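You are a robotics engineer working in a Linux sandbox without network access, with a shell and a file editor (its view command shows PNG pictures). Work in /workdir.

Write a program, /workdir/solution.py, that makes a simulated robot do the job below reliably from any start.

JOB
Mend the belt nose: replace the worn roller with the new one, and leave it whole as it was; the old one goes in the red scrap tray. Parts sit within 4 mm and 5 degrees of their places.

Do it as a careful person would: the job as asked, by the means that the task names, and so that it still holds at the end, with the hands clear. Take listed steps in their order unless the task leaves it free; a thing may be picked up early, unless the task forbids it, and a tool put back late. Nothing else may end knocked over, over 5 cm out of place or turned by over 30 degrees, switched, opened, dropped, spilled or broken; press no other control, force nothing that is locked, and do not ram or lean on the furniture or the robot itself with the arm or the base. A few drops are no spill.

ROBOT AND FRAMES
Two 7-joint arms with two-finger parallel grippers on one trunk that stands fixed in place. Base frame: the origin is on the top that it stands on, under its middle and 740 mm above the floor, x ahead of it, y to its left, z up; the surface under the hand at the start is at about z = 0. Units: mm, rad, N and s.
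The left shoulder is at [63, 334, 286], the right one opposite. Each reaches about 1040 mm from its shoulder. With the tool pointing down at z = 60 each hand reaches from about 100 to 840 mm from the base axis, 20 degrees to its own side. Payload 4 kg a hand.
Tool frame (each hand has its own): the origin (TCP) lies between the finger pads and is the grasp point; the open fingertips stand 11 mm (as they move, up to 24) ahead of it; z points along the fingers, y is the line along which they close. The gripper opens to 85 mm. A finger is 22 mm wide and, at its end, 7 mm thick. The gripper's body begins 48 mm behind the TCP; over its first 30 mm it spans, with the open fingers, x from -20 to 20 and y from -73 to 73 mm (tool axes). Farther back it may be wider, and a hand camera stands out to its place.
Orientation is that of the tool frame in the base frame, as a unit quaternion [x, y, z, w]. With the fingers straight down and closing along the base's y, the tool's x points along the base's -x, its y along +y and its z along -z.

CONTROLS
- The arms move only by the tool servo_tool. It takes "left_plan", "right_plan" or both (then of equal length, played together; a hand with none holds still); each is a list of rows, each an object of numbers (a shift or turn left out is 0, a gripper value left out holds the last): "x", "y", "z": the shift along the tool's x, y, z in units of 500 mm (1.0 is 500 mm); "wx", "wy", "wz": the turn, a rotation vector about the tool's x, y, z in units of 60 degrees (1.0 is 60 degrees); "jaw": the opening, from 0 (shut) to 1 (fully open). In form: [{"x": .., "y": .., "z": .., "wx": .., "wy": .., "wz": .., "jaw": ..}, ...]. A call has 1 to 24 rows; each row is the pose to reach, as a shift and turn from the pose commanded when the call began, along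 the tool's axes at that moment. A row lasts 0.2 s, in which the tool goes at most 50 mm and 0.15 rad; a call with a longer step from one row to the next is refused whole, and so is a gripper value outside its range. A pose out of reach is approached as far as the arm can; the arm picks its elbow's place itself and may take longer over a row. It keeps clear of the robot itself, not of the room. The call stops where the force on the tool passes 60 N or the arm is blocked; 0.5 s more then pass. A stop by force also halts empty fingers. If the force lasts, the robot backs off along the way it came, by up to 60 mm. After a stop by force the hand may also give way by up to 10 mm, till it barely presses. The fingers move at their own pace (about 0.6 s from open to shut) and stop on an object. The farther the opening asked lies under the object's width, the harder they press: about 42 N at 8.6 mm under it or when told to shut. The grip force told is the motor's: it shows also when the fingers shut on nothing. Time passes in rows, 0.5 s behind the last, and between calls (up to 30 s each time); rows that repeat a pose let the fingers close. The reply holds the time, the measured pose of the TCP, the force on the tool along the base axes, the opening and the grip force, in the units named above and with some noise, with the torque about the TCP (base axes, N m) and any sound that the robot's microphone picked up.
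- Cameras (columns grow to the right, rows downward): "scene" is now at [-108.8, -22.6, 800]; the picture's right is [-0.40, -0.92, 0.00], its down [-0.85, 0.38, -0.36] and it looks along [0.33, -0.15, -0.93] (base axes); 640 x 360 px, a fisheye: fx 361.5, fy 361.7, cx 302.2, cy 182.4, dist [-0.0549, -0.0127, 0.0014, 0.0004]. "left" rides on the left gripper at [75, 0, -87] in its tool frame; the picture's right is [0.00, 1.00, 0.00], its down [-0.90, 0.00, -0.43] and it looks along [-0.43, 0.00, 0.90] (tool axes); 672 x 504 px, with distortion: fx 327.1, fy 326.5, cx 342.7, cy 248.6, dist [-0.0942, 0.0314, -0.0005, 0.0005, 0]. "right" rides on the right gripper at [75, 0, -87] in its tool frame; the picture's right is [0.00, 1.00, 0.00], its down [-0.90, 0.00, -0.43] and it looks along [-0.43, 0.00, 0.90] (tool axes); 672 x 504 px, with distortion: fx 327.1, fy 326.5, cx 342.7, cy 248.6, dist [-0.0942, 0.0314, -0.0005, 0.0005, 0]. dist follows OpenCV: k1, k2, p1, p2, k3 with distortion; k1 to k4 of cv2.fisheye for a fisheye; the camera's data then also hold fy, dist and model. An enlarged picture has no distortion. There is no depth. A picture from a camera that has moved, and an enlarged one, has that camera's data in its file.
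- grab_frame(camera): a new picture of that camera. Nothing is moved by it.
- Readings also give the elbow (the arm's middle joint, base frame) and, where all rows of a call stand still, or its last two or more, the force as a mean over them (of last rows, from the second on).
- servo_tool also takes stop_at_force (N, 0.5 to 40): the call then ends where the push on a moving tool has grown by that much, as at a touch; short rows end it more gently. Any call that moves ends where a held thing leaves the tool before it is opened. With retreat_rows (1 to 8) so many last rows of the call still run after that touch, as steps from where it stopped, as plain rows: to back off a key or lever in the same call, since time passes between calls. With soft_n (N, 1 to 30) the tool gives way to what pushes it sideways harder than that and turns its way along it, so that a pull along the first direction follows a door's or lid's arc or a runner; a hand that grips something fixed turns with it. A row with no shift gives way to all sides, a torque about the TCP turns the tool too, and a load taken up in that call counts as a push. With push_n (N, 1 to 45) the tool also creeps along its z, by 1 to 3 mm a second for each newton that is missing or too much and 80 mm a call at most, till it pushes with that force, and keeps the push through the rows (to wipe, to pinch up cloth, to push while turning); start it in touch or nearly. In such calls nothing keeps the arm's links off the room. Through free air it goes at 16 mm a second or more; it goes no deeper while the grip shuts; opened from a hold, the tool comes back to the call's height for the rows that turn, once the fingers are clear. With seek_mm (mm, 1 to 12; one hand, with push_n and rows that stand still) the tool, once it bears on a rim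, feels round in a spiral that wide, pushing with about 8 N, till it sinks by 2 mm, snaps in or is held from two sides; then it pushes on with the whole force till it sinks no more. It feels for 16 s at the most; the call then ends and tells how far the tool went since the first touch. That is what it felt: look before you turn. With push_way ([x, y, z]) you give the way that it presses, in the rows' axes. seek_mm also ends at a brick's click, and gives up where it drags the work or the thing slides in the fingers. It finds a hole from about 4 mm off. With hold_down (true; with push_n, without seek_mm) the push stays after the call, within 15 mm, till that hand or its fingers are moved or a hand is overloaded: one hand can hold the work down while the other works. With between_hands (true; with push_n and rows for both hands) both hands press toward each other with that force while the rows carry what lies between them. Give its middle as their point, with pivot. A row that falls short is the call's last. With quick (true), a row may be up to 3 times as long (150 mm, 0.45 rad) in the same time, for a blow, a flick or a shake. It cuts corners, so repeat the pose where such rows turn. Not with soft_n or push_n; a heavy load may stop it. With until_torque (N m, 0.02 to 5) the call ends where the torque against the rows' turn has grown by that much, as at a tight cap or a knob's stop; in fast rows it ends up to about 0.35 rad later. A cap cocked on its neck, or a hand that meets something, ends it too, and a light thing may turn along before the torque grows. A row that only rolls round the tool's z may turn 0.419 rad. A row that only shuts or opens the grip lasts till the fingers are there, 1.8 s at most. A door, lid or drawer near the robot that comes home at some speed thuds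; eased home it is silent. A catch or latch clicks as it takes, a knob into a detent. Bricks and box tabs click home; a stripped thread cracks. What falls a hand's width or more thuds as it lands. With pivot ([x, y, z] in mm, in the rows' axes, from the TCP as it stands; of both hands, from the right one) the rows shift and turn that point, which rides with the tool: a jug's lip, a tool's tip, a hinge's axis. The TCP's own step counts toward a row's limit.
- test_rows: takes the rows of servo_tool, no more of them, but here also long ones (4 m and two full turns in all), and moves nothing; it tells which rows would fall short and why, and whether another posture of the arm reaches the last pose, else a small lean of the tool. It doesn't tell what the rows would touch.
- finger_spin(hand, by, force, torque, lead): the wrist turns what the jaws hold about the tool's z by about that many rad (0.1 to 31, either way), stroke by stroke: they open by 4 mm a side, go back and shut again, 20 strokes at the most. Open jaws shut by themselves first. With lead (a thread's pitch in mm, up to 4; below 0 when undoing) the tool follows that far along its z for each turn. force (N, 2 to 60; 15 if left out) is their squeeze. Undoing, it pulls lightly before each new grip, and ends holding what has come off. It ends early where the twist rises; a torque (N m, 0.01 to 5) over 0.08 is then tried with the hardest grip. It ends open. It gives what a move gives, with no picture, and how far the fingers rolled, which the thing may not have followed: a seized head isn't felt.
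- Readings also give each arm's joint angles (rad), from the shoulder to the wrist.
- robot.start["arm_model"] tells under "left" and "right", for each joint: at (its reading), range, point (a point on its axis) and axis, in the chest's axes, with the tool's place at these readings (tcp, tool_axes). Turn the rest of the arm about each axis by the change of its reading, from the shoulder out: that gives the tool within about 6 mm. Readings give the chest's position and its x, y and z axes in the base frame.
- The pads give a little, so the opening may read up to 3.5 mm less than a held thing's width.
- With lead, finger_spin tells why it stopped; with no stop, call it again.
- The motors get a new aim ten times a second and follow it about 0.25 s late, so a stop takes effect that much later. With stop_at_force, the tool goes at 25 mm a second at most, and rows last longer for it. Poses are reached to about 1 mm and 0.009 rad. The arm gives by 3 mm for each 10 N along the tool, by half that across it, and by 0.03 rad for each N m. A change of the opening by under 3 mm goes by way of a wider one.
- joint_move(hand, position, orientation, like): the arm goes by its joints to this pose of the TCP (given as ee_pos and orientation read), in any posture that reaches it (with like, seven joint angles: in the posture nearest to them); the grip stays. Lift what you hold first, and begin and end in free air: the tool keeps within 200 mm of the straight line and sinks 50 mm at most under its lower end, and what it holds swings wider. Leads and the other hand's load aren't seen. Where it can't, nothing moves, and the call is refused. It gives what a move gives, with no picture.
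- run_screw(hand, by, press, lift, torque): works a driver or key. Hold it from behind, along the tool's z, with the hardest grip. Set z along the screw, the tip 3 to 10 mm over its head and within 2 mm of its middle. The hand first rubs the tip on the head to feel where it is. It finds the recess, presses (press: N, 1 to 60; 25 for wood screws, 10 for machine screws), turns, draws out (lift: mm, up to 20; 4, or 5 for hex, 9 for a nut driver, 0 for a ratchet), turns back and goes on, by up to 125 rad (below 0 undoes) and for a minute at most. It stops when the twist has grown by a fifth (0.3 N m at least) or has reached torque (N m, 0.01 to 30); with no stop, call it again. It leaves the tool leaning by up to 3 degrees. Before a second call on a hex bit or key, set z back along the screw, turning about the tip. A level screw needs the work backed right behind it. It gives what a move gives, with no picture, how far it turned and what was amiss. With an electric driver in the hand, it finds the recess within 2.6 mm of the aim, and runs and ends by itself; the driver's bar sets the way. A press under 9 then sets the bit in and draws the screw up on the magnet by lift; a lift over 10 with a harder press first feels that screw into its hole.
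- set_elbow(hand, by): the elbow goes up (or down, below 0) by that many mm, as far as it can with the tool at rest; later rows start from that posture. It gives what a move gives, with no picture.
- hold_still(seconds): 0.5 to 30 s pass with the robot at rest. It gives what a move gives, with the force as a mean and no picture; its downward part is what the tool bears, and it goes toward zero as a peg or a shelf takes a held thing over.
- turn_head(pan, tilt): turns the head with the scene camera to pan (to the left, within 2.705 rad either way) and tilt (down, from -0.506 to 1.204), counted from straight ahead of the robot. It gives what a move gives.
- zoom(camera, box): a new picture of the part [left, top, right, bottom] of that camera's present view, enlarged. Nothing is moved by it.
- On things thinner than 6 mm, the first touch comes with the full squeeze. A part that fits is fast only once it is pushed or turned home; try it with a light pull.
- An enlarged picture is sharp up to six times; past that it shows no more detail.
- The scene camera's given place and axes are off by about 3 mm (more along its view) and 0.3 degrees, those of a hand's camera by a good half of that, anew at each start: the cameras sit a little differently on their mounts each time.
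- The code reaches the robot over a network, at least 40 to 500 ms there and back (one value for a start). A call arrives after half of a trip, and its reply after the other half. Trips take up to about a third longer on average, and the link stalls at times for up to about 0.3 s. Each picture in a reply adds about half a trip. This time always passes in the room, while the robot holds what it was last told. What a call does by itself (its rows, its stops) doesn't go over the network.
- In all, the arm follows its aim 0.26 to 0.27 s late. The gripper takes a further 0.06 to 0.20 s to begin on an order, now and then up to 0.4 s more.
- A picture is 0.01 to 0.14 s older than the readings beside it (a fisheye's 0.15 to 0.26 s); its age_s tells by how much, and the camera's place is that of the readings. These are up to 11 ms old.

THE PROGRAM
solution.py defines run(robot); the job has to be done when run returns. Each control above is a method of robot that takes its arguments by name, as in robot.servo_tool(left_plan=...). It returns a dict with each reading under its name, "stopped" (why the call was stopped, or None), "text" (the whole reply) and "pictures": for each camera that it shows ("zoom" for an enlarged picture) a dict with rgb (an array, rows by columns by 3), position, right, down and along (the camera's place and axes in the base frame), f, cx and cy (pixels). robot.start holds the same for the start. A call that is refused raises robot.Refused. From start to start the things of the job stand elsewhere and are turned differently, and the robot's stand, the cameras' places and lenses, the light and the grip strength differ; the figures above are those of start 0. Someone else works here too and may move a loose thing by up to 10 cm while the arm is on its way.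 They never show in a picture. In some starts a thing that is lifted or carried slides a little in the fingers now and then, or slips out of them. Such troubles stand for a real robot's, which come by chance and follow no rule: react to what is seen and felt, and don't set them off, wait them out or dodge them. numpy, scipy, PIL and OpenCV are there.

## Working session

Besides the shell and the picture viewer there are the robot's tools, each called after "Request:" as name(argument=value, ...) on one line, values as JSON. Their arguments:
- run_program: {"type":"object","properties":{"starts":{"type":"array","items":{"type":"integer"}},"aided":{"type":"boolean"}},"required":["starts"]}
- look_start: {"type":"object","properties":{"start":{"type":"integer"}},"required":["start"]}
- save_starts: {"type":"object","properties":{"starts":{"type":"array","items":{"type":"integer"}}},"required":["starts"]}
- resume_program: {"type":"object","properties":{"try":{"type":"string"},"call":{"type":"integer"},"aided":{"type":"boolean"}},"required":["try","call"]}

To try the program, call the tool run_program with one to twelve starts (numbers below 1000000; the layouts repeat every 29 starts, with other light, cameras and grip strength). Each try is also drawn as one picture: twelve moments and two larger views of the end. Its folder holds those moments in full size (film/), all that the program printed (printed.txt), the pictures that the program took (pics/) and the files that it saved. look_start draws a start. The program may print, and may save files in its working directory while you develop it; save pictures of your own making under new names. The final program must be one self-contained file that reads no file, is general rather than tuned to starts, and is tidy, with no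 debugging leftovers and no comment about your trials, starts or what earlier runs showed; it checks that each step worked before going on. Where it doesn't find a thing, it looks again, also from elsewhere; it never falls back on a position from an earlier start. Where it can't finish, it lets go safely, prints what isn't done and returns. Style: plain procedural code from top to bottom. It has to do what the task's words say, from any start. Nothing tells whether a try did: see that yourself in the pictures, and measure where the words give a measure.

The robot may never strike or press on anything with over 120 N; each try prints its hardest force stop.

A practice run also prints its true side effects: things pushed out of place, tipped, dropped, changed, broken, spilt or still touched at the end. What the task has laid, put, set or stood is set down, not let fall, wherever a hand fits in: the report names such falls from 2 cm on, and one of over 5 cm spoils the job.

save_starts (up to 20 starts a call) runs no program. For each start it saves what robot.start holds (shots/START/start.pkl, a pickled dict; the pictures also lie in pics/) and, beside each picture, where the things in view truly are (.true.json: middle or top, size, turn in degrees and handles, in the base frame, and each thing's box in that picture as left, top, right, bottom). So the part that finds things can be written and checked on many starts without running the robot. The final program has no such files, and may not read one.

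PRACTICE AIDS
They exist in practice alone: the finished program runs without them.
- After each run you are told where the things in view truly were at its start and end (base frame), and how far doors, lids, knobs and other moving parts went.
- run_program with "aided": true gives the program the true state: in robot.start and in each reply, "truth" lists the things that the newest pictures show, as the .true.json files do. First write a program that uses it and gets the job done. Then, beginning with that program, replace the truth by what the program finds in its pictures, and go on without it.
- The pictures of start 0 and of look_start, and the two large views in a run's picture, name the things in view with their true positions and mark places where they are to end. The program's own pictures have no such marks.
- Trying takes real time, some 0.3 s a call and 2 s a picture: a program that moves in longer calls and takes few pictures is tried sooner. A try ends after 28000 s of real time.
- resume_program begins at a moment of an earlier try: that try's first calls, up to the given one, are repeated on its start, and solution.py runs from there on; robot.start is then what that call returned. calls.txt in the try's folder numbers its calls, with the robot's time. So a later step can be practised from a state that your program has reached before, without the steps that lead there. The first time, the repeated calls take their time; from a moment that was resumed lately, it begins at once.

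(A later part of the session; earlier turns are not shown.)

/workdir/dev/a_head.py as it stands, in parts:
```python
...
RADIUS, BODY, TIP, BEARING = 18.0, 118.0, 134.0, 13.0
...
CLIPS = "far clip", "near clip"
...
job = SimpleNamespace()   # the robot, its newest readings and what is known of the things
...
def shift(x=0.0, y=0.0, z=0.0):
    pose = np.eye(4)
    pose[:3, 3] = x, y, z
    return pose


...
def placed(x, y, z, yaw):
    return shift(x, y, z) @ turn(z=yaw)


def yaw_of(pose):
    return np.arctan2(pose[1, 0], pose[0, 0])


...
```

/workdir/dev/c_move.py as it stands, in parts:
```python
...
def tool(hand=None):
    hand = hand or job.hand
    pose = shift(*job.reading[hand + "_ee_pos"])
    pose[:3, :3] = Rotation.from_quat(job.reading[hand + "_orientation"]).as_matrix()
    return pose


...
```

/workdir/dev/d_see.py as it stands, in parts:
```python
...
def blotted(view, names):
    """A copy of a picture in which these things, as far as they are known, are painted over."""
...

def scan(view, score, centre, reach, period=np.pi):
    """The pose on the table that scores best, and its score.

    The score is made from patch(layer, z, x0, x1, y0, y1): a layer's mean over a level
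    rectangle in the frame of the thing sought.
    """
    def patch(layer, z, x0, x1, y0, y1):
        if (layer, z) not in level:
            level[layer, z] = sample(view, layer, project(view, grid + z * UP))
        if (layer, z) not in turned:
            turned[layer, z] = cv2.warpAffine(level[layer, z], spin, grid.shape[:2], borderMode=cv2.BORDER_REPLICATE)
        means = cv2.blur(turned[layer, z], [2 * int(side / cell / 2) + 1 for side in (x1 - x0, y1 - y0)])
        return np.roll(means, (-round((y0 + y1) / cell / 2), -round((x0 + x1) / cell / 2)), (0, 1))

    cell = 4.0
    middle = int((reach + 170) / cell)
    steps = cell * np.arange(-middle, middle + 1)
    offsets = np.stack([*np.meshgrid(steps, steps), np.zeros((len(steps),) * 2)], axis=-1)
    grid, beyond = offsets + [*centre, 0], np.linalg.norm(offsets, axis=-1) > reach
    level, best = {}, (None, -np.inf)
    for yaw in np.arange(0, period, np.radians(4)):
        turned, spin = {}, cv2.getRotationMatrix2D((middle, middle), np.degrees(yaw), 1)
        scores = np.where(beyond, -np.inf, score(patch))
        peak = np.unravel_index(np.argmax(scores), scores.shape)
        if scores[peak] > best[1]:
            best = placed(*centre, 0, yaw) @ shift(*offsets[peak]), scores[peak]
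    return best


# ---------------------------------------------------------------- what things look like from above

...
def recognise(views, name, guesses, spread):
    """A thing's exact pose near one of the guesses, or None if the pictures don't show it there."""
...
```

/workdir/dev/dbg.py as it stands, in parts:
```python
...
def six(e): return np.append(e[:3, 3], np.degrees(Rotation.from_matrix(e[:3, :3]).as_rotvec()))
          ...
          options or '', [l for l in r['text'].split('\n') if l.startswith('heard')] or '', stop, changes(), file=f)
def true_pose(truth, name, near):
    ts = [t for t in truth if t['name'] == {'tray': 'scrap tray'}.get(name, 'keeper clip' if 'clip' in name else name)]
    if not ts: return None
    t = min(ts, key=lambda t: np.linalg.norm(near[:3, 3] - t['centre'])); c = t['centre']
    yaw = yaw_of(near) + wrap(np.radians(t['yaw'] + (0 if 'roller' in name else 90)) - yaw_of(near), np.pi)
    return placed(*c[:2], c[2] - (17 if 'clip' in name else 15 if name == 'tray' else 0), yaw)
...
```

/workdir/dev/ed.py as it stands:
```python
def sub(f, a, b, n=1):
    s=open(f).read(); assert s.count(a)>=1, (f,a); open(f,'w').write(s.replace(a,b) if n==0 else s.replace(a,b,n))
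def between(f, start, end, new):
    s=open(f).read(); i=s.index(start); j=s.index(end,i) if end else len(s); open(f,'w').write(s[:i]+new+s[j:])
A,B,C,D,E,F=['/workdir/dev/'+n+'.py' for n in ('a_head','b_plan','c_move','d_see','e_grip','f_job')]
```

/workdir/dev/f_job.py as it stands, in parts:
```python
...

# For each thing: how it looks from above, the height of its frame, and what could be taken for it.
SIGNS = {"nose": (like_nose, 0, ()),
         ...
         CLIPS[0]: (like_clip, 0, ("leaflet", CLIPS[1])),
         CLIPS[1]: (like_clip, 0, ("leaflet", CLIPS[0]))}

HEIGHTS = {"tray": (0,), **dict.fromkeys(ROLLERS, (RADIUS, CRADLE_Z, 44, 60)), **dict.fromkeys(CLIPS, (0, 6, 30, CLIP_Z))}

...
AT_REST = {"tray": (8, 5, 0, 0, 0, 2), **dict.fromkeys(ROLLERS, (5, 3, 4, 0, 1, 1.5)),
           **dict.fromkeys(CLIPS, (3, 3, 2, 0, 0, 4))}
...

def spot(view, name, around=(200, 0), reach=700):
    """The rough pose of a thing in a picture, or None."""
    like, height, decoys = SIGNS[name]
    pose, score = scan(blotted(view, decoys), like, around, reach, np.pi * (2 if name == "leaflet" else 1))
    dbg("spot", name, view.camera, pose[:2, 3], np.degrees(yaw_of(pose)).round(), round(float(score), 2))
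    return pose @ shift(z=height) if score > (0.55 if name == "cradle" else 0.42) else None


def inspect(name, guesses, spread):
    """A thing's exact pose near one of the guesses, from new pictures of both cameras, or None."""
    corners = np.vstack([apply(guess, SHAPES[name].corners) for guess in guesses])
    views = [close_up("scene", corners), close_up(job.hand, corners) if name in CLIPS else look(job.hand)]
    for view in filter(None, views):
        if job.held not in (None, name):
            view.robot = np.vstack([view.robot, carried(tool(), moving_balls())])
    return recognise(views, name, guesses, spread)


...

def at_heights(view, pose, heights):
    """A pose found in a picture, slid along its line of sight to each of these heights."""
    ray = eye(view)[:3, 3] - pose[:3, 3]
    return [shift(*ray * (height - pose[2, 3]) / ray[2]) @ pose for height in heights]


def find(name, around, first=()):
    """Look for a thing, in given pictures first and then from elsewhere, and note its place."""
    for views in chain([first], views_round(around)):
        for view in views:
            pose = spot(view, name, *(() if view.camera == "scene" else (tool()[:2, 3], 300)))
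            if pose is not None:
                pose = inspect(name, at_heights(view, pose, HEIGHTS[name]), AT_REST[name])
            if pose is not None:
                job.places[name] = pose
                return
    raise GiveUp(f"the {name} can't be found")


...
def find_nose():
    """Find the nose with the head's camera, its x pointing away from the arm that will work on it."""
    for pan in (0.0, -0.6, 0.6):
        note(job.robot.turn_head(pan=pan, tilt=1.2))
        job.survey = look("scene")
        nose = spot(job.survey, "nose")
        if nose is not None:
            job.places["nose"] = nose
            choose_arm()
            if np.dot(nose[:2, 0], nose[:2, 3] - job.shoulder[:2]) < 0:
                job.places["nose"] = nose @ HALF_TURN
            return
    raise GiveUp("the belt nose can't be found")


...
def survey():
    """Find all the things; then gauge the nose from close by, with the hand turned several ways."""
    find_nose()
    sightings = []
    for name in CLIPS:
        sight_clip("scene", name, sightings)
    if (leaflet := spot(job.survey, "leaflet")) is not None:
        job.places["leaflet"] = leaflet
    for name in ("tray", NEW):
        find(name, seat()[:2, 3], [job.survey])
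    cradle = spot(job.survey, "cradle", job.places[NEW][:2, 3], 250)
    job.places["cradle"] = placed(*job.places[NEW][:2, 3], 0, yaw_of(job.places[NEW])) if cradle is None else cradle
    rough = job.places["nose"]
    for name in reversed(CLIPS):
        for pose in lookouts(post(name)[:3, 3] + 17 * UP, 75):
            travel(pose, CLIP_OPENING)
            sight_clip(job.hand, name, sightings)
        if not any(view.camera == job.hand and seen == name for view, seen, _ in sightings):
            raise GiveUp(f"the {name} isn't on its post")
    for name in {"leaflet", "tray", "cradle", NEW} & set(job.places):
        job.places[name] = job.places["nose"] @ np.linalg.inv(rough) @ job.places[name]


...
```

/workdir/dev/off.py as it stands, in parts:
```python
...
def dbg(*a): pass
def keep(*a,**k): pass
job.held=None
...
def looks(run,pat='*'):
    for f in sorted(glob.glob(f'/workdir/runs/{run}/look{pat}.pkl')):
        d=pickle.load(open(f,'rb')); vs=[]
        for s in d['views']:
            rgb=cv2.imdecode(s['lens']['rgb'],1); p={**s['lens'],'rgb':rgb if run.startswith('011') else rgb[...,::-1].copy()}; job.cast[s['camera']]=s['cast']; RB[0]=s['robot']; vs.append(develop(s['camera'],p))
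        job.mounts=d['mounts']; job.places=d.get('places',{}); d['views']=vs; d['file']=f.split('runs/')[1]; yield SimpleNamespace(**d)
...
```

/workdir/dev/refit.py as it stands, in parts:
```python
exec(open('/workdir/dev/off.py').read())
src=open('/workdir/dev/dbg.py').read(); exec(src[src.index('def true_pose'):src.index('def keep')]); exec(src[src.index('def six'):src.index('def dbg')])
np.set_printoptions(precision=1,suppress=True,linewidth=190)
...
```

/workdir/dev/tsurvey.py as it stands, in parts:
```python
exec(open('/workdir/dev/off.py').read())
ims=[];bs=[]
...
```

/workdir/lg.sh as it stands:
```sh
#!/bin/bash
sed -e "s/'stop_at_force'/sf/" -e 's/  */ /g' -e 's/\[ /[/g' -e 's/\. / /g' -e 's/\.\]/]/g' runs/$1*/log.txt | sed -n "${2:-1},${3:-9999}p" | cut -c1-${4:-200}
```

View /tmp/m1.png

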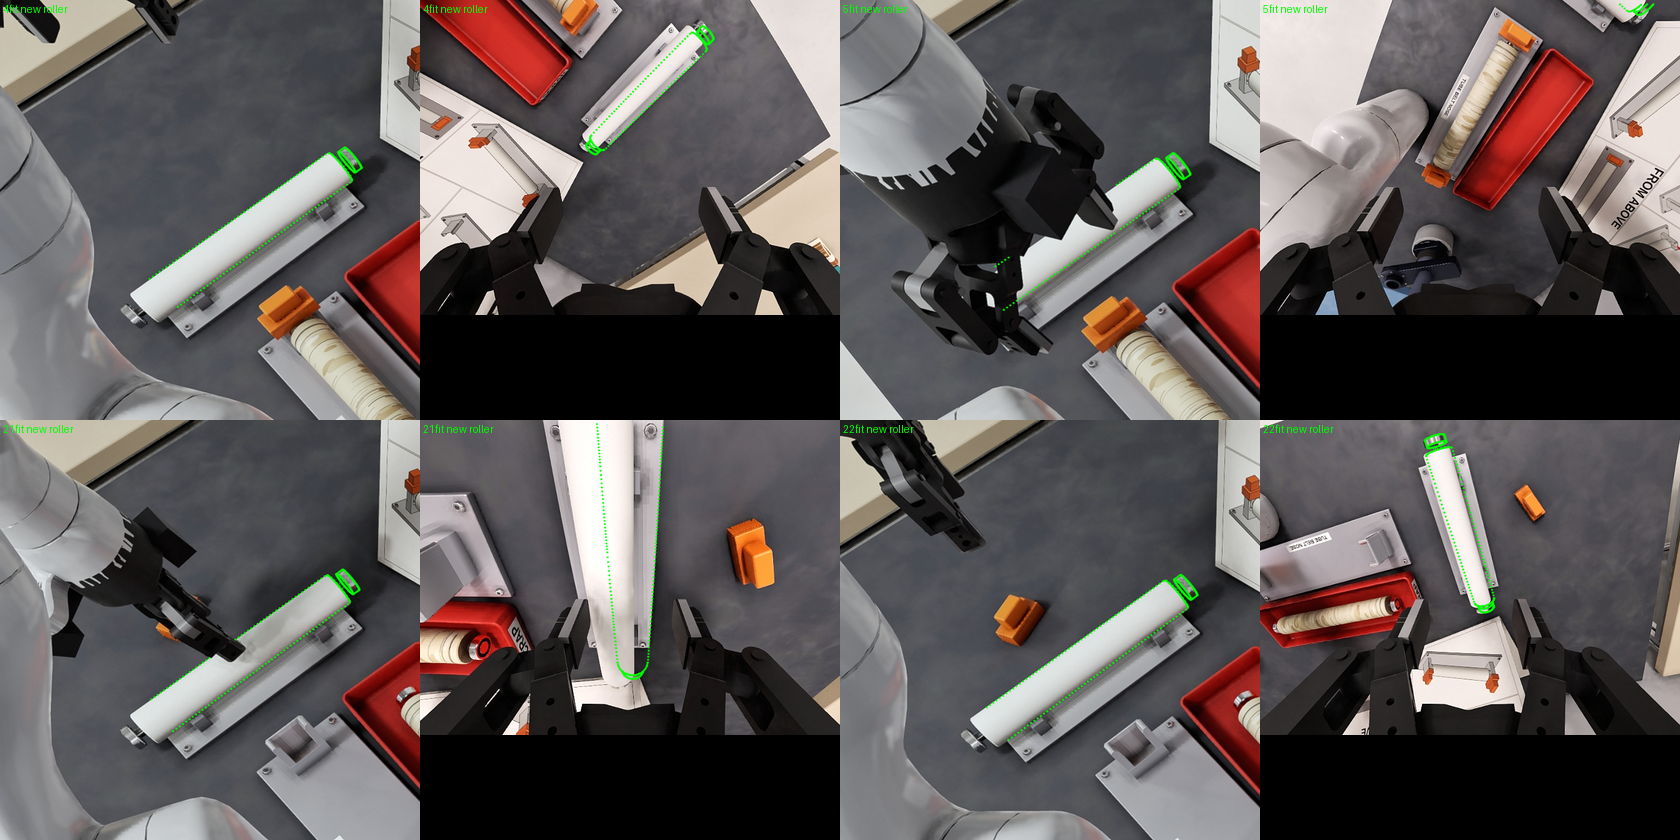

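```bash
cd /workdir && cat > /tmp/e2.py <<'EOF'
exec(open('/workdir/dev/ed.py').read())
sub(D,'''def scan(view, score, centre, reach, period=np.pi):
    """The pose on the table that scores best, and its score.
''','''def scan(view, score, centre, reach, least, period):
    """The few poses on the table that score best, and not under the least.
''')
between(D,'    level, best = {}, (None, -np.inf)','# ---------------------------------------------------------------- what things','''    level, peaks = {}, []
    for yaw in np.arange(0, period, np.radians(4)):
        turned, spin = {}, cv2.getRotationMatrix2D((middle, middle), np.degrees(yaw), 1)
        scores = np.where(beyond, -np.inf, score(patch))
        for peak in np.argwhere((scores > least) & (scores == cv2.dilate(scores, np.ones((15, 15))))):
            peaks.append((scores[tuple(peak)], placed(*centre, 0, yaw) @ shift(*offsets[tuple(peak)])))
    poses = []
    for value, pose in sorted(peaks, key=lambda peak: -peak[0]):
        if len(poses) < 3 and all(np.linalg.norm(pose[:3, 3] - other[:3, 3]) > 50 for other in poses):
            poses.append(pose)
            dbg("peak", view.camera, pose[:2, 3], np.degrees(yaw_of(pose)).round(), round(float(value), 2))
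    return poses


''')
between(F,'# For each thing: how it looks','HEIGHTS =','''# For each thing: how it looks from above, the least score, the height of its frame and what could be taken for it.
SIGNS = {"nose": (like_nose, 0.42, 0, ()),
         "leaflet": (like_leaflet, 0.42, 0, ()),
         "tray": (like_tray, 0.42, 0, ()),
         "cradle": (like_cradle, 0.55, 0, ("nose", "tray", "leaflet", NEW)),
         WORN: (like_worn_roller, 0.35, RADIUS + 6, ("leaflet",)),
         NEW: (like_new_roller, 0.22, RADIUS + 6, ("leaflet",)),
         CLIPS[0]: (like_clip, 0.35, 0, ("leaflet", CLIPS[1])),
         CLIPS[1]: (like_clip, 0.35, 0, ("leaflet", CLIPS[0]))}
''')
sub(F,'CLIPS[0]))}\n\nHEIGHTS','CLIPS[0]))}\nHEIGHTS') if 'CLIPS[0]))}\n\nHEIGHTS' in open(F).read() else None
between(F,'def spot(','def inspect(','''def spot(view, name, around=(200, 0), reach=700):
    """The rough poses that a thing may have in a picture, the likeliest first."""
    like, least, height, decoys = SIGNS[name]
    dbg("spot", name)
    poses = scan(blotted(view, decoys), like, around, reach, least, np.pi * (2 if name == "leaflet" else 1))
    return [pose @ shift(z=height) for pose in poses]


''')
sub(F,'''            pose = spot(view, name, *(() if view.camera == "scene" else (tool()[:2, 3], 300)))
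            if pose is not None:
                pose = inspect(name, at_heights(view, pose, HEIGHTS[name]), AT_REST[name])
            if pose is not None:
                job.places[name] = pose
                return
''','''            for rough in spot(view, name, *(() if view.camera == "scene" else (tool()[:2, 3], 300))):
                pose = inspect(name, at_heights(view, rough, HEIGHTS[name]), AT_REST[name])
                if pose is not None:
                    job.places[name] = pose
                    return
''')
sub(F,'''        nose = spot(job.survey, "nose")
        if nose is not None:
''','''        for nose in spot(job.survey, "nose"):
''')
sub(F,'''    if (leaflet := spot(job.survey, "leaflet")) is not None:
''','''    for leaflet in spot(job.survey, "leaflet")[:1]:
''')
sub(F,'''    cradle = spot(job.survey, "cradle", job.places[NEW][:2, 3], 250)
    job.places["cradle"] = placed(*job.places[NEW][:2, 3], 0, yaw_of(job.places[NEW])) if cradle is None else cradle
''','''    under = placed(*job.places[NEW][:2, 3], 0, yaw_of(job.places[NEW]))
    job.places["cradle"] = [*spot(job.survey, "cradle", under[:2, 3], 250), under][0]
''')
EOF
python3 /tmp/e2.py && ./build.sh && cat dev/pic.py dev/tsurvey.py; ls shots/11 shots/11/pics; cat > /tmp/t5.py <<'EOF'
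exec(open('/workdir/dev/off.py').read())
src=open('/workdir/dev/dbg.py').read(); exec(src[src.index('def true_pose'):src.index('def keep')]); exec(src[src.index('def six'):src.index('def dbg')])
src=open('/workdir/dev/f_job.py').read(); exec(src[:src.index('def inspect')]); exec(src[src.index('def at_heights'):src.index('def find(')])
K={}
def keep(*a,**k): K.update(k)
for n in (4,5,21,22,23):
    L=next(looks('014_start98',f'{n:02d}_*')); t0=time.time()
    r=recognise(L.views,NEW,at_heights(L.views[0],L.guess,HEIGHTS[NEW]),AT_REST[NEW]); m=K['pose']
    print(n,six(np.linalg.inv(true_pose(L.truth,NEW,m))@m),(K['support'][:3]*100).astype(int),K['fill'].round(2),r is not None,time.time()-t0)
EOF
python3 /tmp/t5.py
```

```text
import json,sys,numpy as np,cv2
from PIL import Image
def load(f):
    f=f[:-4] if f.endswith('.png') else f
    d=json.load(open(f+'.json')); d={k:(np.array(v,float) if k in('position','right','down','along') else v) for k,v in d.items()}
    d['rgb']=np.array(Image.open(f+'.png').convert('RGB')); return d
def ray(pic,uv):
    uv=np.array(uv,float).reshape(-1,1,2)
    K=np.array([[pic['f'],0,pic['cx']],[0,pic.get('fy',pic['f']),pic['cy']],[0,0,1.]]); d=np.array(pic.get('dist',[0]*5),float)
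    n=(cv2.fisheye.undistortPoints(uv,K,d) if pic.get('model')=='fisheye' else cv2.undistortPoints(uv,K,d))[:,0]
    return n[:,:1]*pic['right']+n[:,1:]*pic['down']+pic['along']
def onz(pic,uv,z):
    r=ray(pic,uv); return pic['position']+r*((z-pic['position'][2])/r[:,2])[:,None]
def tri(obs):
    A=np.zeros((3,3));b=np.zeros(3)
    for pic,uv in obs:
        r=ray(pic,uv)[0]; r/=np.linalg.norm(r); M=np.eye(3)-np.outer(r,r); A+=M; b+=M@pic['position']
    return np.linalg.solve(A,b)
def nose(P,c=(187.3,-307.6)):
    P=np.atleast_2d(P)-[c[0],c[1],0]; s=.5**.5
    return np.column_stack([s*(P[:,0]-P[:,1]),s*(P[:,0]+P[:,1]),P[:,2]])
exec(open('/workdir/dev/off.py').read())
ims=[];bs=[]
for f in sys.argv[1:]:
    p=load(f); v=develop('scene',p); tr=json.load(open(f.split('/pics')[0]+'/truth.json'))
    im=cv2.resize(p['rgb'],None,fx=2,fy=2,interpolation=cv2.INTER_CUBIC); out=f[5:16]; t0=time.time(); P={}
    for name,fn,per,half,z in (('worn roller',like_nose,np.pi,(158,46),6),('scrap tray',like_tray,np.pi,TRAY,30),('new roller',like_new_roller,np.pi,(118,18),24),('leaflet',like_leaflet,2*np.pi,LEAFLET[:2],0),('cradle',like_cradle,np.pi,CRADLE,6)):
        if name=='cradle':
            paint_over(v,'bare',.5,apply(P['worn roller'],block(158,46,0,20))); paint_over(v,'bare',.5,apply(P['scrap tray'],TRAY_SHAPE[1][0])); paint_over(v,'bare',.5,apply(P['new roller']@shift(z=24),drum(-TIP,TIP,20)))
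            pose,s=scan(v,fn,P['new roller'][:2,3],250)
        else: pose,s=scan(v,fn,period=per)
        P[name]=pose
        c=project(v,apply(pose,[(a*half[0],b*half[1],z) for a,b in((1,1),(1,-1),(-1,-1),(-1,1))]))
        cv2.polylines(im,[np.int32(c*2)],True,(0,255,0),1)
        t=[t for t in tr if t['name']==name]
        out+=f' |{name[:4]} {s:.2f} '+(f"{pose[:2,3]-t[0]['centre'][:2]} {wrap(np.degrees(yaw_of(pose))-t[0]['yaw'],90):.0f}" if t else f'{pose[:2,3]} {np.degrees(yaw_of(pose)):.0f}')
    print(out,round(time.time()-t0,1)); ims.append(Image.fromarray(im)); bs.append(Image.fromarray(np.uint8(v.layers['bare']*255)).convert('RGB'))
mont(ims,'/tmp/m1.png',3,640); mont(bs,'/tmp/m2.png',4,400)
shots/11:
pics
start.pkl

shots/11/pics:
000_left.json
000_left.png
000_left.true.json
000_right.json
000_right.png
000_right.true.json
000_scene.json
000_scene.png
000_scene.true.json
4 [-1.  -0.3  5.3 -0.   0.2  0. ] [73 77 78] 0.99 True 5.061201572418213
5 [ -5.5 -23.9 -17.5   0.1  -2.    0.6] [65 72 76] 0.84 True 3.748202323913574
21 [-1.1 -0.8 -1.   0.1 -0.2 -0.1] [70 86 76] 0.98 True 4.9860680103302
22 [-1.5 -5.4 -3.2  0.  -0.3  0.7] [75 68 78] 0.99 True 5.091569900512695
23 [-0.8 -0.9  0.5 -0.   0.8  0. ] [73 89 79] 0.98 True 5.017805814743042
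```

Request:
run_program(starts=[116,117,118,119,120,121,122,123,124,125,126,127], aided=true)

```text
start 116: the program ran to its end; ended at 248 s after 131 calls; force stops 0; side effects: none; picture: runs/015_start116/film.png
truly, at the start (base frame, mm): new roller middle [50.0, -178.0, 18.0], turned -124.0 degrees; keeper clip middle [94.0, -214.0, 71.0], turned -45.0 degrees; keeper clip middle [281.0, -401.0, 71.0], turned -45.0 degrees; worn roller middle [187.0, -308.0, 40.0], turned -45.0 degrees; red scrap tray top [393.0, -491.0, 4.0], turned -45.0 degrees; scrap tray middle [393.0, -491.0, 15.0], turned -45.0 degrees; leaflet middle [318.0, -26.0, 133.0], turned -34.0 degrees
truly, at the end (base frame, mm): new roller middle [187.0, -308.0, 40.0], turned 135.0 degrees; keeper clip middle [94.0, -214.0, 71.0], turned -45.0 degrees; keeper clip middle [281.0, -401.0, 71.0], turned -45.0 degrees; worn roller middle [391.0, -488.0, 22.0], turned -135.0 degrees; red scrap tray top [393.0, -491.0, 4.0], turned -45.0 degrees; scrap tray middle [393.0, -491.0, 15.0], turned -45.0 degrees; leaflet middle [318.0, -26.0, 133.0], turned -34.0 degrees
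The belt nose is mended and the worn roller is in the scrap tray.

start 117: the program ran to its end; ended at 126 s after 85 calls; force stops 0; side effects: none; picture: runs/015_start117/film.png
truly, at the start (base frame, mm): new roller middle [189.0, -156.0, 18.0], turned 155.0 degrees; keeper clip middle [94.0, -214.0, 71.0], turned -45.0 degrees; keeper clip middle [281.0, -401.0, 71.0], turned -45.0 degrees; worn roller middle [187.0, -308.0, 40.0], turned -45.0 degrees; red scrap tray top [393.0, -491.0, 4.0], turned -45.0 degrees; leaflet middle [380.0, -68.0, 133.0], turned -45.0 degrees; scrap tray middle [393.0, -491.0, 15.0], turned -45.0 degrees
truly, at the end (base frame, mm): new roller middle [189.0, -156.0, 18.0], turned 155.0 degrees; keeper clip middle [94.0, -214.0, 71.0], turned -45.0 degrees; keeper clip middle [327.0, -443.0, 10.0], turned 104.0 degrees; worn roller middle [187.0, -308.0, 40.0], turned -45.0 degrees; red scrap tray top [393.0, -491.0, 4.0], turned -45.0 degrees; leaflet middle [380.0, -68.0, 133.0], turned -45.0 degrees; scrap tray middle [393.0, -491.0, 15.0], turned -45.0 degrees
Stopped: the far clip can't be found. Not done: take the clips off; put the worn roller in the tray; fit the new roller; put the clips back on.

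start 118: the program ran to its end; ended at 270 s after 133 calls; force stops 0; side effects: none; picture: runs/015_start118/film.png
truly, at the start (base frame, mm): new roller middle [40.0, -202.0, 18.0], turned -127.0 degrees; keeper clip middle [94.0, -214.0, 71.0], turned -45.0 degrees; keeper clip middle [281.0, -401.0, 71.0], turned -45.0 degrees; worn roller middle [187.0, -308.0, 40.0], turned -45.0 degrees; red scrap tray top [392.0, -491.0, 4.0], turned -45.0 degrees; leaflet middle [357.0, -126.0, 133.0], turned -46.0 degrees; scrap tray middle [392.0, -491.0, 15.0], turned -45.0 degrees
truly, at the end (base frame, mm): new roller middle [187.0, -308.0, 40.0], turned 135.0 degrees; keeper clip middle [94.0, -214.0, 71.0], turned -45.0 degrees; keeper clip middle [281.0, -401.0, 71.0], turned -45.0 degrees; worn roller middle [395.0, -491.0, 22.0], turned -135.0 degrees; red scrap tray top [392.0, -491.0, 4.0], turned -45.0 degrees; leaflet middle [357.0, -126.0, 133.0], turned -46.0 degrees; scrap tray middle [392.0, -491.0, 15.0], turned -45.0 degrees
The belt nose is mended and the worn roller is in the scrap tray.

start 119: the program ran to its end; ended at 305 s after 154 calls; force stops 0; side effects: none; picture: runs/015_start119/film.png
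truly, at the start (base frame, mm): new roller middle [9.0, -188.0, 18.0], turned 43.0 degrees; keeper clip middle [94.0, -214.0, 71.0], turned -45.0 degrees; keeper clip middle [281.0, -401.0, 71.0], turned -45.0 degrees; worn roller middle [187.0, -308.0, 40.0], turned -45.0 degrees; red scrap tray top [393.0, -491.0, 4.0], turned -45.0 degrees; scrap tray middle [393.0, -491.0, 15.0], turned -45.0 degrees; leaflet middle [286.0, -38.0, 133.0], turned -44.0 degrees
truly, at the end (base frame, mm): new roller middle [188.0, -308.0, 40.0], turned -45.0 degrees; keeper clip middle [94.0, -214.0, 71.0], turned -45.0 degrees; keeper clip middle [281.0, -401.0, 71.0], turned -45.0 degrees; worn roller middle [390.0, -484.0, 22.0], turned -135.0 degrees; red scrap tray top [393.0, -491.0, 4.0], turned -45.0 degrees; scrap tray middle [393.0, -491.0, 15.0], turned -45.0 degrees; leaflet middle [286.0, -38.0, 133.0], turned -44.0 degrees
The belt nose is mended and the worn roller is in the scrap tray.

start 120: the program ran to its end; ended at 346 s after 149 calls; force stops 0; side effects: none; picture: runs/015_start120/film.png
truly, at the start (base frame, mm): new roller middle [18.0, -110.0, 30.0], turned 45.0 degrees; keeper clip middle [94.0, -214.0, 71.0], turned -45.0 degrees; keeper clip middle [281.0, -401.0, 71.0], turned -45.0 degrees; worn roller middle [187.0, -308.0, 40.0], turned -45.0 degrees; red scrap tray top [393.0, -491.0, 4.0], turned -45.0 degrees; leaflet middle [428.0, -66.0, 133.0], turned -50.0 degrees; scrap tray middle [393.0, -491.0, 15.0], turned -45.0 degrees
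truly, at the end (base frame, mm): new roller middle [187.0, -308.0, 40.0], turned -45.0 degrees; keeper clip middle [224.0, -97.0, 17.0], turned -51.0 degrees; keeper clip middle [372.0, -331.0, 17.0], turned -30.0 degrees; worn roller middle [389.0, -485.0, 22.0], turned -135.0 degrees; red scrap tray top [393.0, -491.0, 4.0], turned -45.0 degrees; leaflet middle [428.0, -66.0, 133.0], turned -50.0 degrees; scrap tray middle [393.0, -491.0, 15.0], turned -45.0 degrees
Stopped: the near clip won't snap on. Not done: put the clips back on.

start 121: the program ran to its end; ended at 268 s after 132 calls; force stops 0; side effects: none; picture: runs/015_start121/film.png
truly, at the start (base frame, mm): new roller middle [37.0, -91.0, 30.0], turned -135.0 degrees; keeper clip middle [94.0, -214.0, 71.0], turned -45.0 degrees; keeper clip middle [281.0, -401.0, 71.0], turned -45.0 degrees; worn roller middle [187.0, -308.0, 40.0], turned -45.0 degrees; red scrap tray top [393.0, -491.0, 4.0], turned -45.0 degrees; leaflet middle [460.0, -106.0, 133.0], turned -40.0 degrees; scrap tray middle [393.0, -491.0, 15.0], turned -45.0 degrees
truly, at the end (base frame, mm): new roller middle [186.0, -307.0, 40.0], turned -45.0 degrees; keeper clip middle [94.0, -214.0, 71.0], turned -45.0 degrees; keeper clip middle [281.0, -401.0, 71.0], turned -45.0 degrees; worn roller middle [393.0, -491.0, 22.0], turned -135.0 degrees; red scrap tray top [393.0, -491.0, 4.0], turned -45.0 degrees; leaflet middle [460.0, -106.0, 133.0], turned -40.0 degrees; scrap tray middle [393.0, -491.0, 15.0], turned -45.0 degrees
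The belt nose is mended and the worn roller is in the scrap tray.

start 122: the program ran to its end; ended at 267 s after 134 calls; force stops 0; side effects: none; picture: runs/015_start122/film.png
truly, at the start (base frame, mm): new roller middle [66.0, -167.0, 18.0], turned -146.0 degrees; keeper clip middle [94.0, -214.0, 71.0], turned -45.0 degrees; keeper clip middle [281.0, -401.0, 71.0], turned -45.0 degrees; worn roller middle [187.0, -308.0, 40.0], turned -45.0 degrees; red scrap tray top [393.0, -491.0, 4.0], turned -45.0 degrees; scrap tray middle [393.0, -491.0, 15.0], turned -45.0 degrees; leaflet middle [428.0, -96.0, 133.0], turned -41.0 degrees
truly, at the end (base frame, mm): new roller middle [188.0, -307.0, 40.0], turned -45.0 degrees; keeper clip middle [94.0, -214.0, 71.0], turned -45.0 degrees; keeper clip middle [281.0, -401.0, 71.0], turned -45.0 degrees; worn roller middle [391.0, -486.0, 22.0], turned -134.0 degrees; red scrap tray top [393.0, -491.0, 4.0], turned -45.0 degrees; scrap tray middle [393.0, -491.0, 15.0], turned -45.0 degrees; leaflet middle [428.0, -96.0, 133.0], turned -41.0 degrees
The belt nose is mended and the worn roller is in the scrap tray.

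start 123: the program ran to its end; ended at 246 s after 131 calls; force stops 0; side effects: none; picture: runs/015_start123/film.png
truly, at the start (base frame, mm): new roller middle [18.0, -110.0, 30.0], turned 45.0 degrees; keeper clip middle [94.0, -214.0, 71.0], turned -45.0 degrees; keeper clip middle [281.0, -401.0, 71.0], turned -45.0 degrees; worn roller middle [187.0, -308.0, 40.0], turned -45.0 degrees; red scrap tray top [392.0, -491.0, 4.0], turned -45.0 degrees; leaflet middle [435.0, -70.0, 133.0], turned -39.0 degrees; scrap tray middle [392.0, -491.0, 15.0], turned -45.0 degrees
truly, at the end (base frame, mm): new roller middle [187.0, -308.0, 40.0], turned -45.0 degrees; keeper clip middle [94.0, -214.0, 71.0], turned -45.0 degrees; keeper clip middle [281.0, -401.0, 71.0], turned -45.0 degrees; worn roller middle [395.0, -490.0, 22.0], turned -135.0 degrees; red scrap tray top [392.0, -491.0, 4.0], turned -45.0 degrees; leaflet middle [435.0, -70.0, 133.0], turned -39.0 degrees; scrap tray middle [392.0, -491.0, 15.0], turned -45.0 degrees
The belt nose is mended and the worn roller is in the scrap tray.

start 124: the program ran to its end; ended at 293 s after 131 calls; force stops 0; side effects: none; picture: runs/015_start124/film.png
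truly, at the start (base frame, mm): new roller middle [18.0, -110.0, 30.0], turned 45.0 degrees; keeper clip middle [94.0, -214.0, 71.0], turned -45.0 degrees; keeper clip middle [281.0, -401.0, 71.0], turned -45.0 degrees; worn roller middle [187.0, -308.0, 40.0], turned -45.0 degrees; red scrap tray top [392.0, -491.0, 4.0], turned -45.0 degrees; leaflet middle [367.0, -42.0, 133.0], turned -37.0 degrees; scrap tray middle [392.0, -491.0, 15.0], turned -45.0 degrees
truly, at the end (base frame, mm): new roller middle [187.0, -308.0, 40.0], turned -45.0 degrees; keeper clip middle [94.0, -214.0, 71.0], turned -45.0 degrees; keeper clip middle [281.0, -401.0, 71.0], turned -45.0 degrees; worn roller middle [390.0, -485.0, 22.0], turned -135.0 degrees; red scrap tray top [392.0, -491.0, 4.0], turned -45.0 degrees; leaflet middle [367.0, -42.0, 133.0], turned -37.0 degrees; scrap tray middle [392.0, -491.0, 15.0], turned -45.0 degrees
The belt nose is mended and the worn roller is in the scrap tray.

start 125: the program ran to its end; ended at 254 s after 129 calls; force stops 0; side effects: none; picture: runs/015_start125/film.png
truly, at the start (base frame, mm): new roller middle [33.0, -209.0, 18.0], turned -131.0 degrees; keeper clip middle [94.0, -214.0, 71.0], turned -45.0 degrees; keeper clip middle [281.0, -401.0, 71.0], turned -45.0 degrees; worn roller middle [187.0, -308.0, 40.0], turned -45.0 degrees; red scrap tray top [393.0, -491.0, 4.0], turned -45.0 degrees; leaflet middle [470.0, -107.0, 133.0], turned -43.0 degrees; scrap tray middle [393.0, -491.0, 15.0], turned -45.0 degrees
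truly, at the end (base frame, mm): new roller middle [187.0, -307.0, 40.0], turned 135.0 degrees; keeper clip middle [94.0, -214.0, 71.0], turned -45.0 degrees; keeper clip middle [281.0, -401.0, 71.0], turned -46.0 degrees; worn roller middle [393.0, -489.0, 22.0], turned -134.0 degrees; red scrap tray top [393.0, -491.0, 4.0], turned -45.0 degrees; leaflet middle [470.0, -107.0, 133.0], turned -43.0 degrees; scrap tray middle [393.0, -491.0, 15.0], turned -45.0 degrees
The belt nose is mended and the worn roller is in the scrap tray.

start 126: the program ran to its end; ended at 306 s after 150 calls; force stops 0; side effects: none; picture: runs/015_start126/film.png
truly, at the start (base frame, mm): new roller middle [18.0, -110.0, 30.0], turned 45.0 degrees; keeper clip middle [94.0, -214.0, 71.0], turned -45.0 degrees; keeper clip middle [281.0, -401.0, 71.0], turned -45.0 degrees; worn roller middle [187.0, -308.0, 40.0], turned -45.0 degrees; red scrap tray top [393.0, -491.0, 4.0], turned -45.0 degrees; leaflet middle [357.0, -55.0, 133.0], turned -38.0 degrees; scrap tray middle [393.0, -491.0, 15.0], turned -45.0 degrees
truly, at the end (base frame, mm): new roller middle [186.0, -307.0, 40.0], turned -45.0 degrees; keeper clip middle [94.0, -214.0, 71.0], turned -45.0 degrees; keeper clip middle [450.0, -331.0, 17.0], turned -42.0 degrees; worn roller middle [393.0, -488.0, 22.0], turned -135.0 degrees; red scrap tray top [393.0, -491.0, 4.0], turned -45.0 degrees; leaflet middle [357.0, -55.0, 133.0], turned -38.0 degrees; scrap tray middle [393.0, -491.0, 15.0], turned -45.0 degrees
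Stopped: the far clip can't be picked up. Not done: put the clips back on.

start 127: the program ran to its end; ended at 233 s after 130 calls; force stops 0; side effects: none; picture: runs/015_start127/film.png
truly, at the start (base frame, mm): new roller middle [385.0, 477.0, 30.0], turned -45.0 degrees; keeper clip middle [281.0, 401.0, 71.0], turned -135.0 degrees; keeper clip middle [94.0, 214.0, 71.0], turned -135.0 degrees; worn roller middle [187.0, 308.0, 40.0], turned -135.0 degrees; red scrap tray top [253.0, 225.0, 4.0], turned 133.0 degrees; leaflet middle [492.0, 141.0, 133.0], turned -123.0 degrees; scrap tray middle [253.0, 225.0, 15.0], turned 133.0 degrees
truly, at the end (base frame, mm): new roller middle [187.0, 308.0, 40.0], turned -135.0 degrees; keeper clip middle [281.0, 401.0, 71.0], turned -135.0 degrees; keeper clip middle [94.0, 214.0, 71.0], turned -135.0 degrees; worn roller middle [253.0, 225.0, 22.0], turned -137.0 degrees; red scrap tray top [253.0, 225.0, 4.0], turned 133.0 degrees; leaflet middle [492.0, 141.0, 133.0], turned -123.0 degrees; scrap tray middle [253.0, 225.0, 15.0], turned 133.0 degrees
The belt nose is mended and the worn roller is in the scrap tray.
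```

```bash
cd /workdir; ./lg.sh 015_start117 1 200 230 | grep -v '# route' | sed -n '28,90p'
```

```text
t=34.0 [281.9 -399.5 145.7] e=1.8/0.003 F [0.3 -0.2 0.5] w 36.3 0.0 
 # 7 fit far clip r d [-1.1 -1.8 -1.1 0 0 0.2] sup [61 86 85] fill 1.0 ERR [0.2 -1.6 -1.1 0.1] 
 # cal [187.8 -307.9] -45.05 [-2.3 -0.3 -1.4 0.2 -0.1 0 ] [-0.4 2 -0.7 -0 0.1 0 ]
t=38.9 [281.8 -401 146.3] e=0.5/0.001 F [-0.2 -0.8 0.3] w 36.3 0.1 
 # 8 fit far clip r d [0.5 -0.2 0.5 0 0 -0 ] sup [88 88 96] fill 1.0 ERR [0.3 -0.6 0.5 -0.1] 
 # cal [188 -307.7] -45.05 [-2.4 -0.3 -1.3 0.2 -0.1 0 ] [-0.2 1.9 -0.6 -0 0 0 ]
 # grip far clip hold [1.1 0 41.4] -4.0 like 0 0 0.0 0.0 0.04
t=44.9 [284.6 -399.3 141.6] e=1.4/0.002 F [-0.7 1.2 0.3] w 36.3 0.0 
t=46.3 [284.5 -399.3 140.7] e=1.0/0.004 F [0.2 0 0.7] w 36.3 0.1 
 # 9 fit far clip sr d [0.1 0.2 -0.2 0 0 0.1] sup [90 97 95] fill 1.0 ERR [0.1 -0.3 -0.2 0 ] 
 # grip far clip hold [1.1 0 41.4] -4.0 like 0 0 0.0 0.0 0.04
t=50.8 [281.3 -399.8 95.8] e=1.1/0.003 F [0.8 -0.1 0.8] w 36.3 0.0 {sf: 5} 
t=51.9 [282.6 -399.9 94.8] e=0.8/0.002 F [0.6 -0.4 -0.2] w 36.3 0.0 
t=53.1 [282.1 -399.8 94.8] e=0.0/0.000 F [-0.6 1.8 0.2] w 13.9 34.0 {'jaw': 0} 
t=54.9 [282.9 -400.6 114.7] e=1.1/0.002 F [-0.4 -0.2 -0.4] w 13.9 34.6 {sf: 25} ['heard: pop'] [keep in hand [-0 0.4 23.8] tilt 0]
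 # park [372.1 -331.2] 1.36 1.57
t=58.2 [356.6 -357.3 92.2] e=31.9/0.048 F [-0.4 -0.8 1.3] w 0.1 24.9 stopped in row 10 (right hand): the held thing left the tool; the commanded pose is now the measured one [keep [327 -443 10] 104.0 102]
 # LOST far clip
t=60.5 [356.6 -358.2 93 ] e=0.0/0.000 F [0.4 0 -0.7] w 36.2 0.0 {'jaw': 36.0} 
t=62.0 [359 -354.6 137.6] e=1.0/0.000 F [-0.1 -0.1 0.4] w 36.2 0.0 
t=64.7 [355.7 -360.8 238.7] e=2.0/0.008 F [-0.1 -0.7 -1.2] w 36.2 0.0 
 # spot far clip
 # peak right [323.7 -444.8] 0.0 1.04
 # 10 fit far clip sr d [-1 -0.1 -3.7 0 0 -5.2] sup [32 32 33] fill 0.84 ERR [-4.6 -0.8 3.3 -19.2] 
 # spot far clip
 # peak scene [332.3 -444.6] 24.0 1.1
 # 11 fit far clip sr d [0 3.9 -1.2 0 0 -1.6] sup [33 25 28] fill 0.91 ERR [4.1 1 5.8 8.4] 
t=72.5 [355.4 -358.7 241.3] e=1.6/0.008 F [-0.2 0 -0.4] w 36.2 0.1 
 # spot far clip
 # peak right [324.7 -438 ] 20.0 1.05
 # 12 fit far clip sr d [-3.4 2.7 -3.5 0 0 -6.2] sup [26 73 47] fill 0.72 ERR [-4.7 7.8 3.5 -0.2] 
 # spot far clip
 # peak scene [332.3 -444.6] 24.0 1.11
 # 13 fit far clip sr d [-2 13.4 7.8 0 0 -10.2] sup [36 49 43] fill 0.78 ERR [0.5 9.9 14.8 -0.2] 
t=80.6 [356.4 -359.4 239.9] e=0.5/0.007 F [0.6 -0.6 0.6] w 36.2 0.0 
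 # spot far clip
 # peak right [325.7 -438.7] 20.0 1.08
 # 14 fit far clip sr d [1.3 2 7.4 0 0 -6.2] sup [54 43 43] fill 0.87 ERR [0.8 6.6 14.4 -0.2] 
 # spot far clip
 # peak scene [332.3 -444.6] 24.0 1.11
 # 15 fit far clip sr d [-2.2 10.1 6.8 0 0 -10.2] sup [56 43 43] fill 0.84 ERR [0.8 6.7 13.8 -0.2] 
t=89.5 [232.4 -312.6 284.7] e=0.4/0.007 F [-0.1 0.1 0.7] w 36.2 0.1 
t=92.3 [188.1 -308.3 299.9] e=0.6/0.005 F [0.4 0.6 0.2] w 36.2 0.0 
 # spot far clip
 # peak right [336 -434.1] 172.0 0.64
 # 16 fit far clip sr d [6.6 -1.5 -1.5 0 0 -1.6] sup [24 17 17] fill 0.63 ERR [-5.4 -10.3 5.5 -23.6] 
 # spot far clip
 # peak scene [332.3 -444.6] 24.0 1.11
 # peak scene [773.7 -244.6] 168.0 0.7
 # 17 fit far clip sr d [-1.9 8.3 4.5 0 0 4.1] sup [37 31 32] fill 0.57 ERR [1.5 5 11.5 14.1] 
 # 18 fit far clip s d [8.8 3.7 4.6 0 0 -10.4] sup [8 30 13] fill 0.56 ERR [-471.8 -85 11.6 -36.4] 
t=101.0 [188 -307.3 299.9] e=0.4/0.006 F [0 -0.1 0.7] w 36.2 0.1 
 # spot far clip
 # peak right [328 -441.1] 8.0 1.03
 # 19 fit far clip sr d [-5.3 11.7 29.2 0 0 6.1] sup [35 45 43] fill 1.0 ERR [-2.6 13.8 36.2 0.1] 
 # spot far clip
 # peak scene [313.6 -444.2] 128.0 0.81
 # peak scene [773.7 -244.6] 168.0 0.7
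 # 20 fit far clip sr d [6 -1.3 6.1 0 0 6 ] sup [33 15 27] fill 0.62 ERR [14.5 -8.1 13.1 -60 ] 
 # 21 fit far clip s d [8.3 3.7 5 0 0 -10.3] sup [8 30 13] fill 0.62 ERR [-472.3 -84.8 12 -36.3] 
t=109.8 [187 -308.2 300.2] e=1.1/0.007 F [-0.9 0.2 0 ] w 36.2 0.2 
 # spot far clip
 # peak right [327 -442] 8.0 1.02
```

```bash
cd /workdir && ./lg.sh 015_start120 1 400 230 | grep -v '# route' | tail -52
```

```text
 # 22 fit new roller sr d [0 -1 -2 -0 0.3 -0 ] sup [68 83 84] fill 0.96 ERR [-0.6 -0.1 -2 -0.1] 
 # grip near clip hold [7.6 0 43 ] -24.0 like 0 0 0.0 0.0 0.49
t=210.2 [182.9 -105.6 85.6] e=1.3/0.005 F [-0.3 0.3 -0.5] w 36.1 0.1 [keep [224 -98 17] -52.0 0]
 # 23 fit near clip sr d [1.2 1.5 -0.9 0 0 0.5] sup [0 0 0] fill 0.0 ERR [-61.5 19.7 -0.6 2.4] 
t=216.5 [163.5 -122.4 239.4] e=0.6/0.005 F [0.2 0.4 0.4] w 36.1 0.0 
 # spot near clip
 # peak right [222.3 -99.2] 40.0 1.19
 # 24 fit near clip sr d [1.5 0.6 1.7 0 0 -1.6] sup [78 91 89] fill 1.0 ERR [-0.6 0.8 1.7 0.4] 
 # grip near clip hold [4.8 0 42.8] -16.0 like 0 0 9.24 21.09 30.8
t=224.2 [237.3 -86.4 88.2] e=1.1/0.005 F [1 0.2 -1.2] w 36.1 0.0 
 # 25 fit near clip sr d [0.7 -0.6 -1.5 0 0 -0.2] sup [85 86 85] fill 1.0 ERR [0.2 0.2 0.2 0.2] 
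 # grip near clip hold [4.8 0 42.8] -16.0 like 0 0 10.1 21.09 31.66
t=228.8 [228.3 -95.2 42.8] e=0.7/0.003 F [-0.7 -0.8 -0.3] w 36.1 0.0 {sf: 5} 
t=230.2 [227.4 -95 44.1] e=1.3/0.003 F [0.2 0.4 0.1] w 36.1 0.1 
t=231.6 [227.3 -95 44 ] e=0.0/0.000 F [-0.9 0.3 -0.2] w 14.0 19.4 {'jaw': 0} 
t=233.5 [226.9 -95.1 62.8] e=1.3/0.000 F [0.3 -0.8 -0.7] w 14.0 19.6 {sf: 25} [keep in hand [-3.4 0.3 30 ] tilt 1]
t=238.1 [96.5 -209.4 123.8] e=2.2/0.005 F [0.3 -0.4 -0.9] w 14.0 19.4 
 # 26 fit near clip held sr d [-0.2 0.8 -4.6 0.2 1.5 -0 ] sup [93 72 86] fill 0.95 ERR [0 1 0.5 0.1] 
t=242.6 [97.2 -211 114.6] e=0.3/0.003 F [-0.4 -0.4 -0.6] w 14.0 19.9 {sf: 6} 
t=244.3 [98.6 -209.8 109.6] e=15.3/0.009 F [-0.9 -1 1.2] w 14.0 20.0 {sf: 16} 
 # lowered [1.6 -0.3 8.2 -0 0.5 0.2] []
t=254.4 [98.5 -210.8 105.7] e=4.0/0.009 F [-5.1 -3.3 0.5] w 14.0 20.5 {'push_n': 22, 'seek_mm': 4, 'push_way': [-0.2592148396897737, 0.004061725433757102, 0.9658111457583752]} 
t=255.7 [99.4 -211.1 124.2] e=1.8/0.010 F [-0.2 0 -1.1] w 14.0 19.8 
t=258.2 [97.2 -211.1 126.1] e=0.4/0.002 F [0.5 0.9 -0.1] w 14.0 19.8 
 # 27 fit near clip held sr d [-0.3 -0.5 0.3 0.1 -0.1 0 ] sup [94 72 86] fill 1.0 ERR [0.2 0.1 -0 -0.1] 
t=260.9 [97.3 -210 115.1] e=1.2/0.005 F [0.1 -0.4 -0.1] w 14.0 19.7 {sf: 6} 
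t=262.7 [97.3 -209.2 108.5] e=14.5/0.010 F [0 -3.2 2.1] w 14.0 19.7 {sf: 16} 
 # lowered [1 0.2 7.4 -0.5 0.3 0.1] []
t=271.4 [97.3 -209.4 105.8] e=2.7/0.012 F [-2.7 -3.4 0.1] w 14.0 20.1 {'push_n': 22, 'seek_mm': 4, 'push_way': [-0.25691480527692234, 0.013912650246817967, 0.9663339076078362]} 
t=272.8 [96.1 -209.1 124.7] e=1.7/0.009 F [0.8 0.1 -0.9] w 14.0 19.7 
t=275.3 [96.9 -210.5 126.5] e=0.4/0.005 F [0.2 -0.5 -0.5] w 14.0 20.1 
 # 28 fit near clip held sr d [0 0 -0.2 0.1 0 0 ] sup [92 70 85] fill 1.0 ERR [0.7 0.5 0.2 -0 ] 
t=278.0 [97.1 -211 114 ] e=0.7/0.004 F [-0.2 -0.6 -0.7] w 14.0 19.2 {sf: 6} 
t=279.7 [97.6 -209.8 107.6] e=13.3/0.014 F [-2.1 -0.8 2.2] w 14.0 20.0 {sf: 16} 
 # lowered [0.4 -0.1 6.4 0 0.7 -0.3] []
t=292.5 [97.7 -209.7 102.8] e=4.8/0.007 F [-3.1 -4.3 0.7] w 14.0 20.6 {'push_n': 22, 'seek_mm': 4, 'push_way': [-0.2643388179768314, 0.007291526050806713, 0.9644023138495996]} 
t=293.8 [97.6 -209.2 122.4] e=0.6/0.013 F [-0.3 -0.2 -0.6] w 14.0 19.7 
t=296.4 [96.8 -211.1 126.5] e=0.7/0.005 F [-0.5 0.3 -0.4] w 14.0 19.5 
 # 29 fit near clip held sr d [-0.6 0.3 0.1 0 0.1 -0 ] sup [93 73 85] fill 0.95 ERR [-0.8 0.3 0.4 -0.2] 
t=299.1 [97.5 -210.3 114 ] e=0.3/0.008 F [-0.2 0.1 -1.1] w 14.0 20.1 {sf: 6} 
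t=300.8 [97.8 -209.1 108.2] e=14.1/0.012 F [-2.4 -2.5 4.3] w 14.0 19.8 {sf: 16} 
 # lowered [0.6 0.6 7.1 0.1 0.7 -0.2] []
t=309.1 [97.3 -209.6 105.5] e=2.8/0.010 F [-3.7 -2.3 -0.6] w 14.0 19.6 {'push_n': 22, 'seek_mm': 4, 'push_way': [-0.2617534993622984, 0.005965208282523782, 0.965116325559638]} 
t=310.5 [98 -208.8 125.3] e=1.1/0.015 F [-0.6 -0.8 0.7] w 14.0 19.5 
t=315.1 [226.8 -95.2 91.9] e=1.0/0.006 F [-0.3 -0.2 0 ] w 14.0 19.8 
 # 30 fit near clip held sr d [0.3 0 0.2 0 0 0.1] sup [95 76 88] fill 1.0 ERR [-0.2 0.8 -0.1 -0.3] 
t=320.3 [227.5 -94.4 47.5] e=47.5/0.002 F [0 -0.1 0.5] w 14.0 19.5 {sf: 6} TOUCH 
t=322.9 [227.5 -94.5 47.5] e=0.0/0.000 F [-0.1 -0.7 -1.1] w 36.2 0.0 {'jaw': 36.0} 
t=324.6 [235 -87.9 91.1] e=1.2/0.000 F [-0.8 -0.1 0.4] w 36.2 0.1 
t=335.8 [325.6 -234.2 182.3] e=1.3/0.007 F [0.8 0.9 -0.4] w 36.2 0.0 
t=341.3 [402.4 -398.2 277.6] e=2.1/0.004 F [0.1 0.4 -0.4] w 36.2 0.0 
t=346.1 [417.7 -563.8 346.7] e=0.9/0.005 F [0 0.5 0.1] w 36.2 0.0 
```

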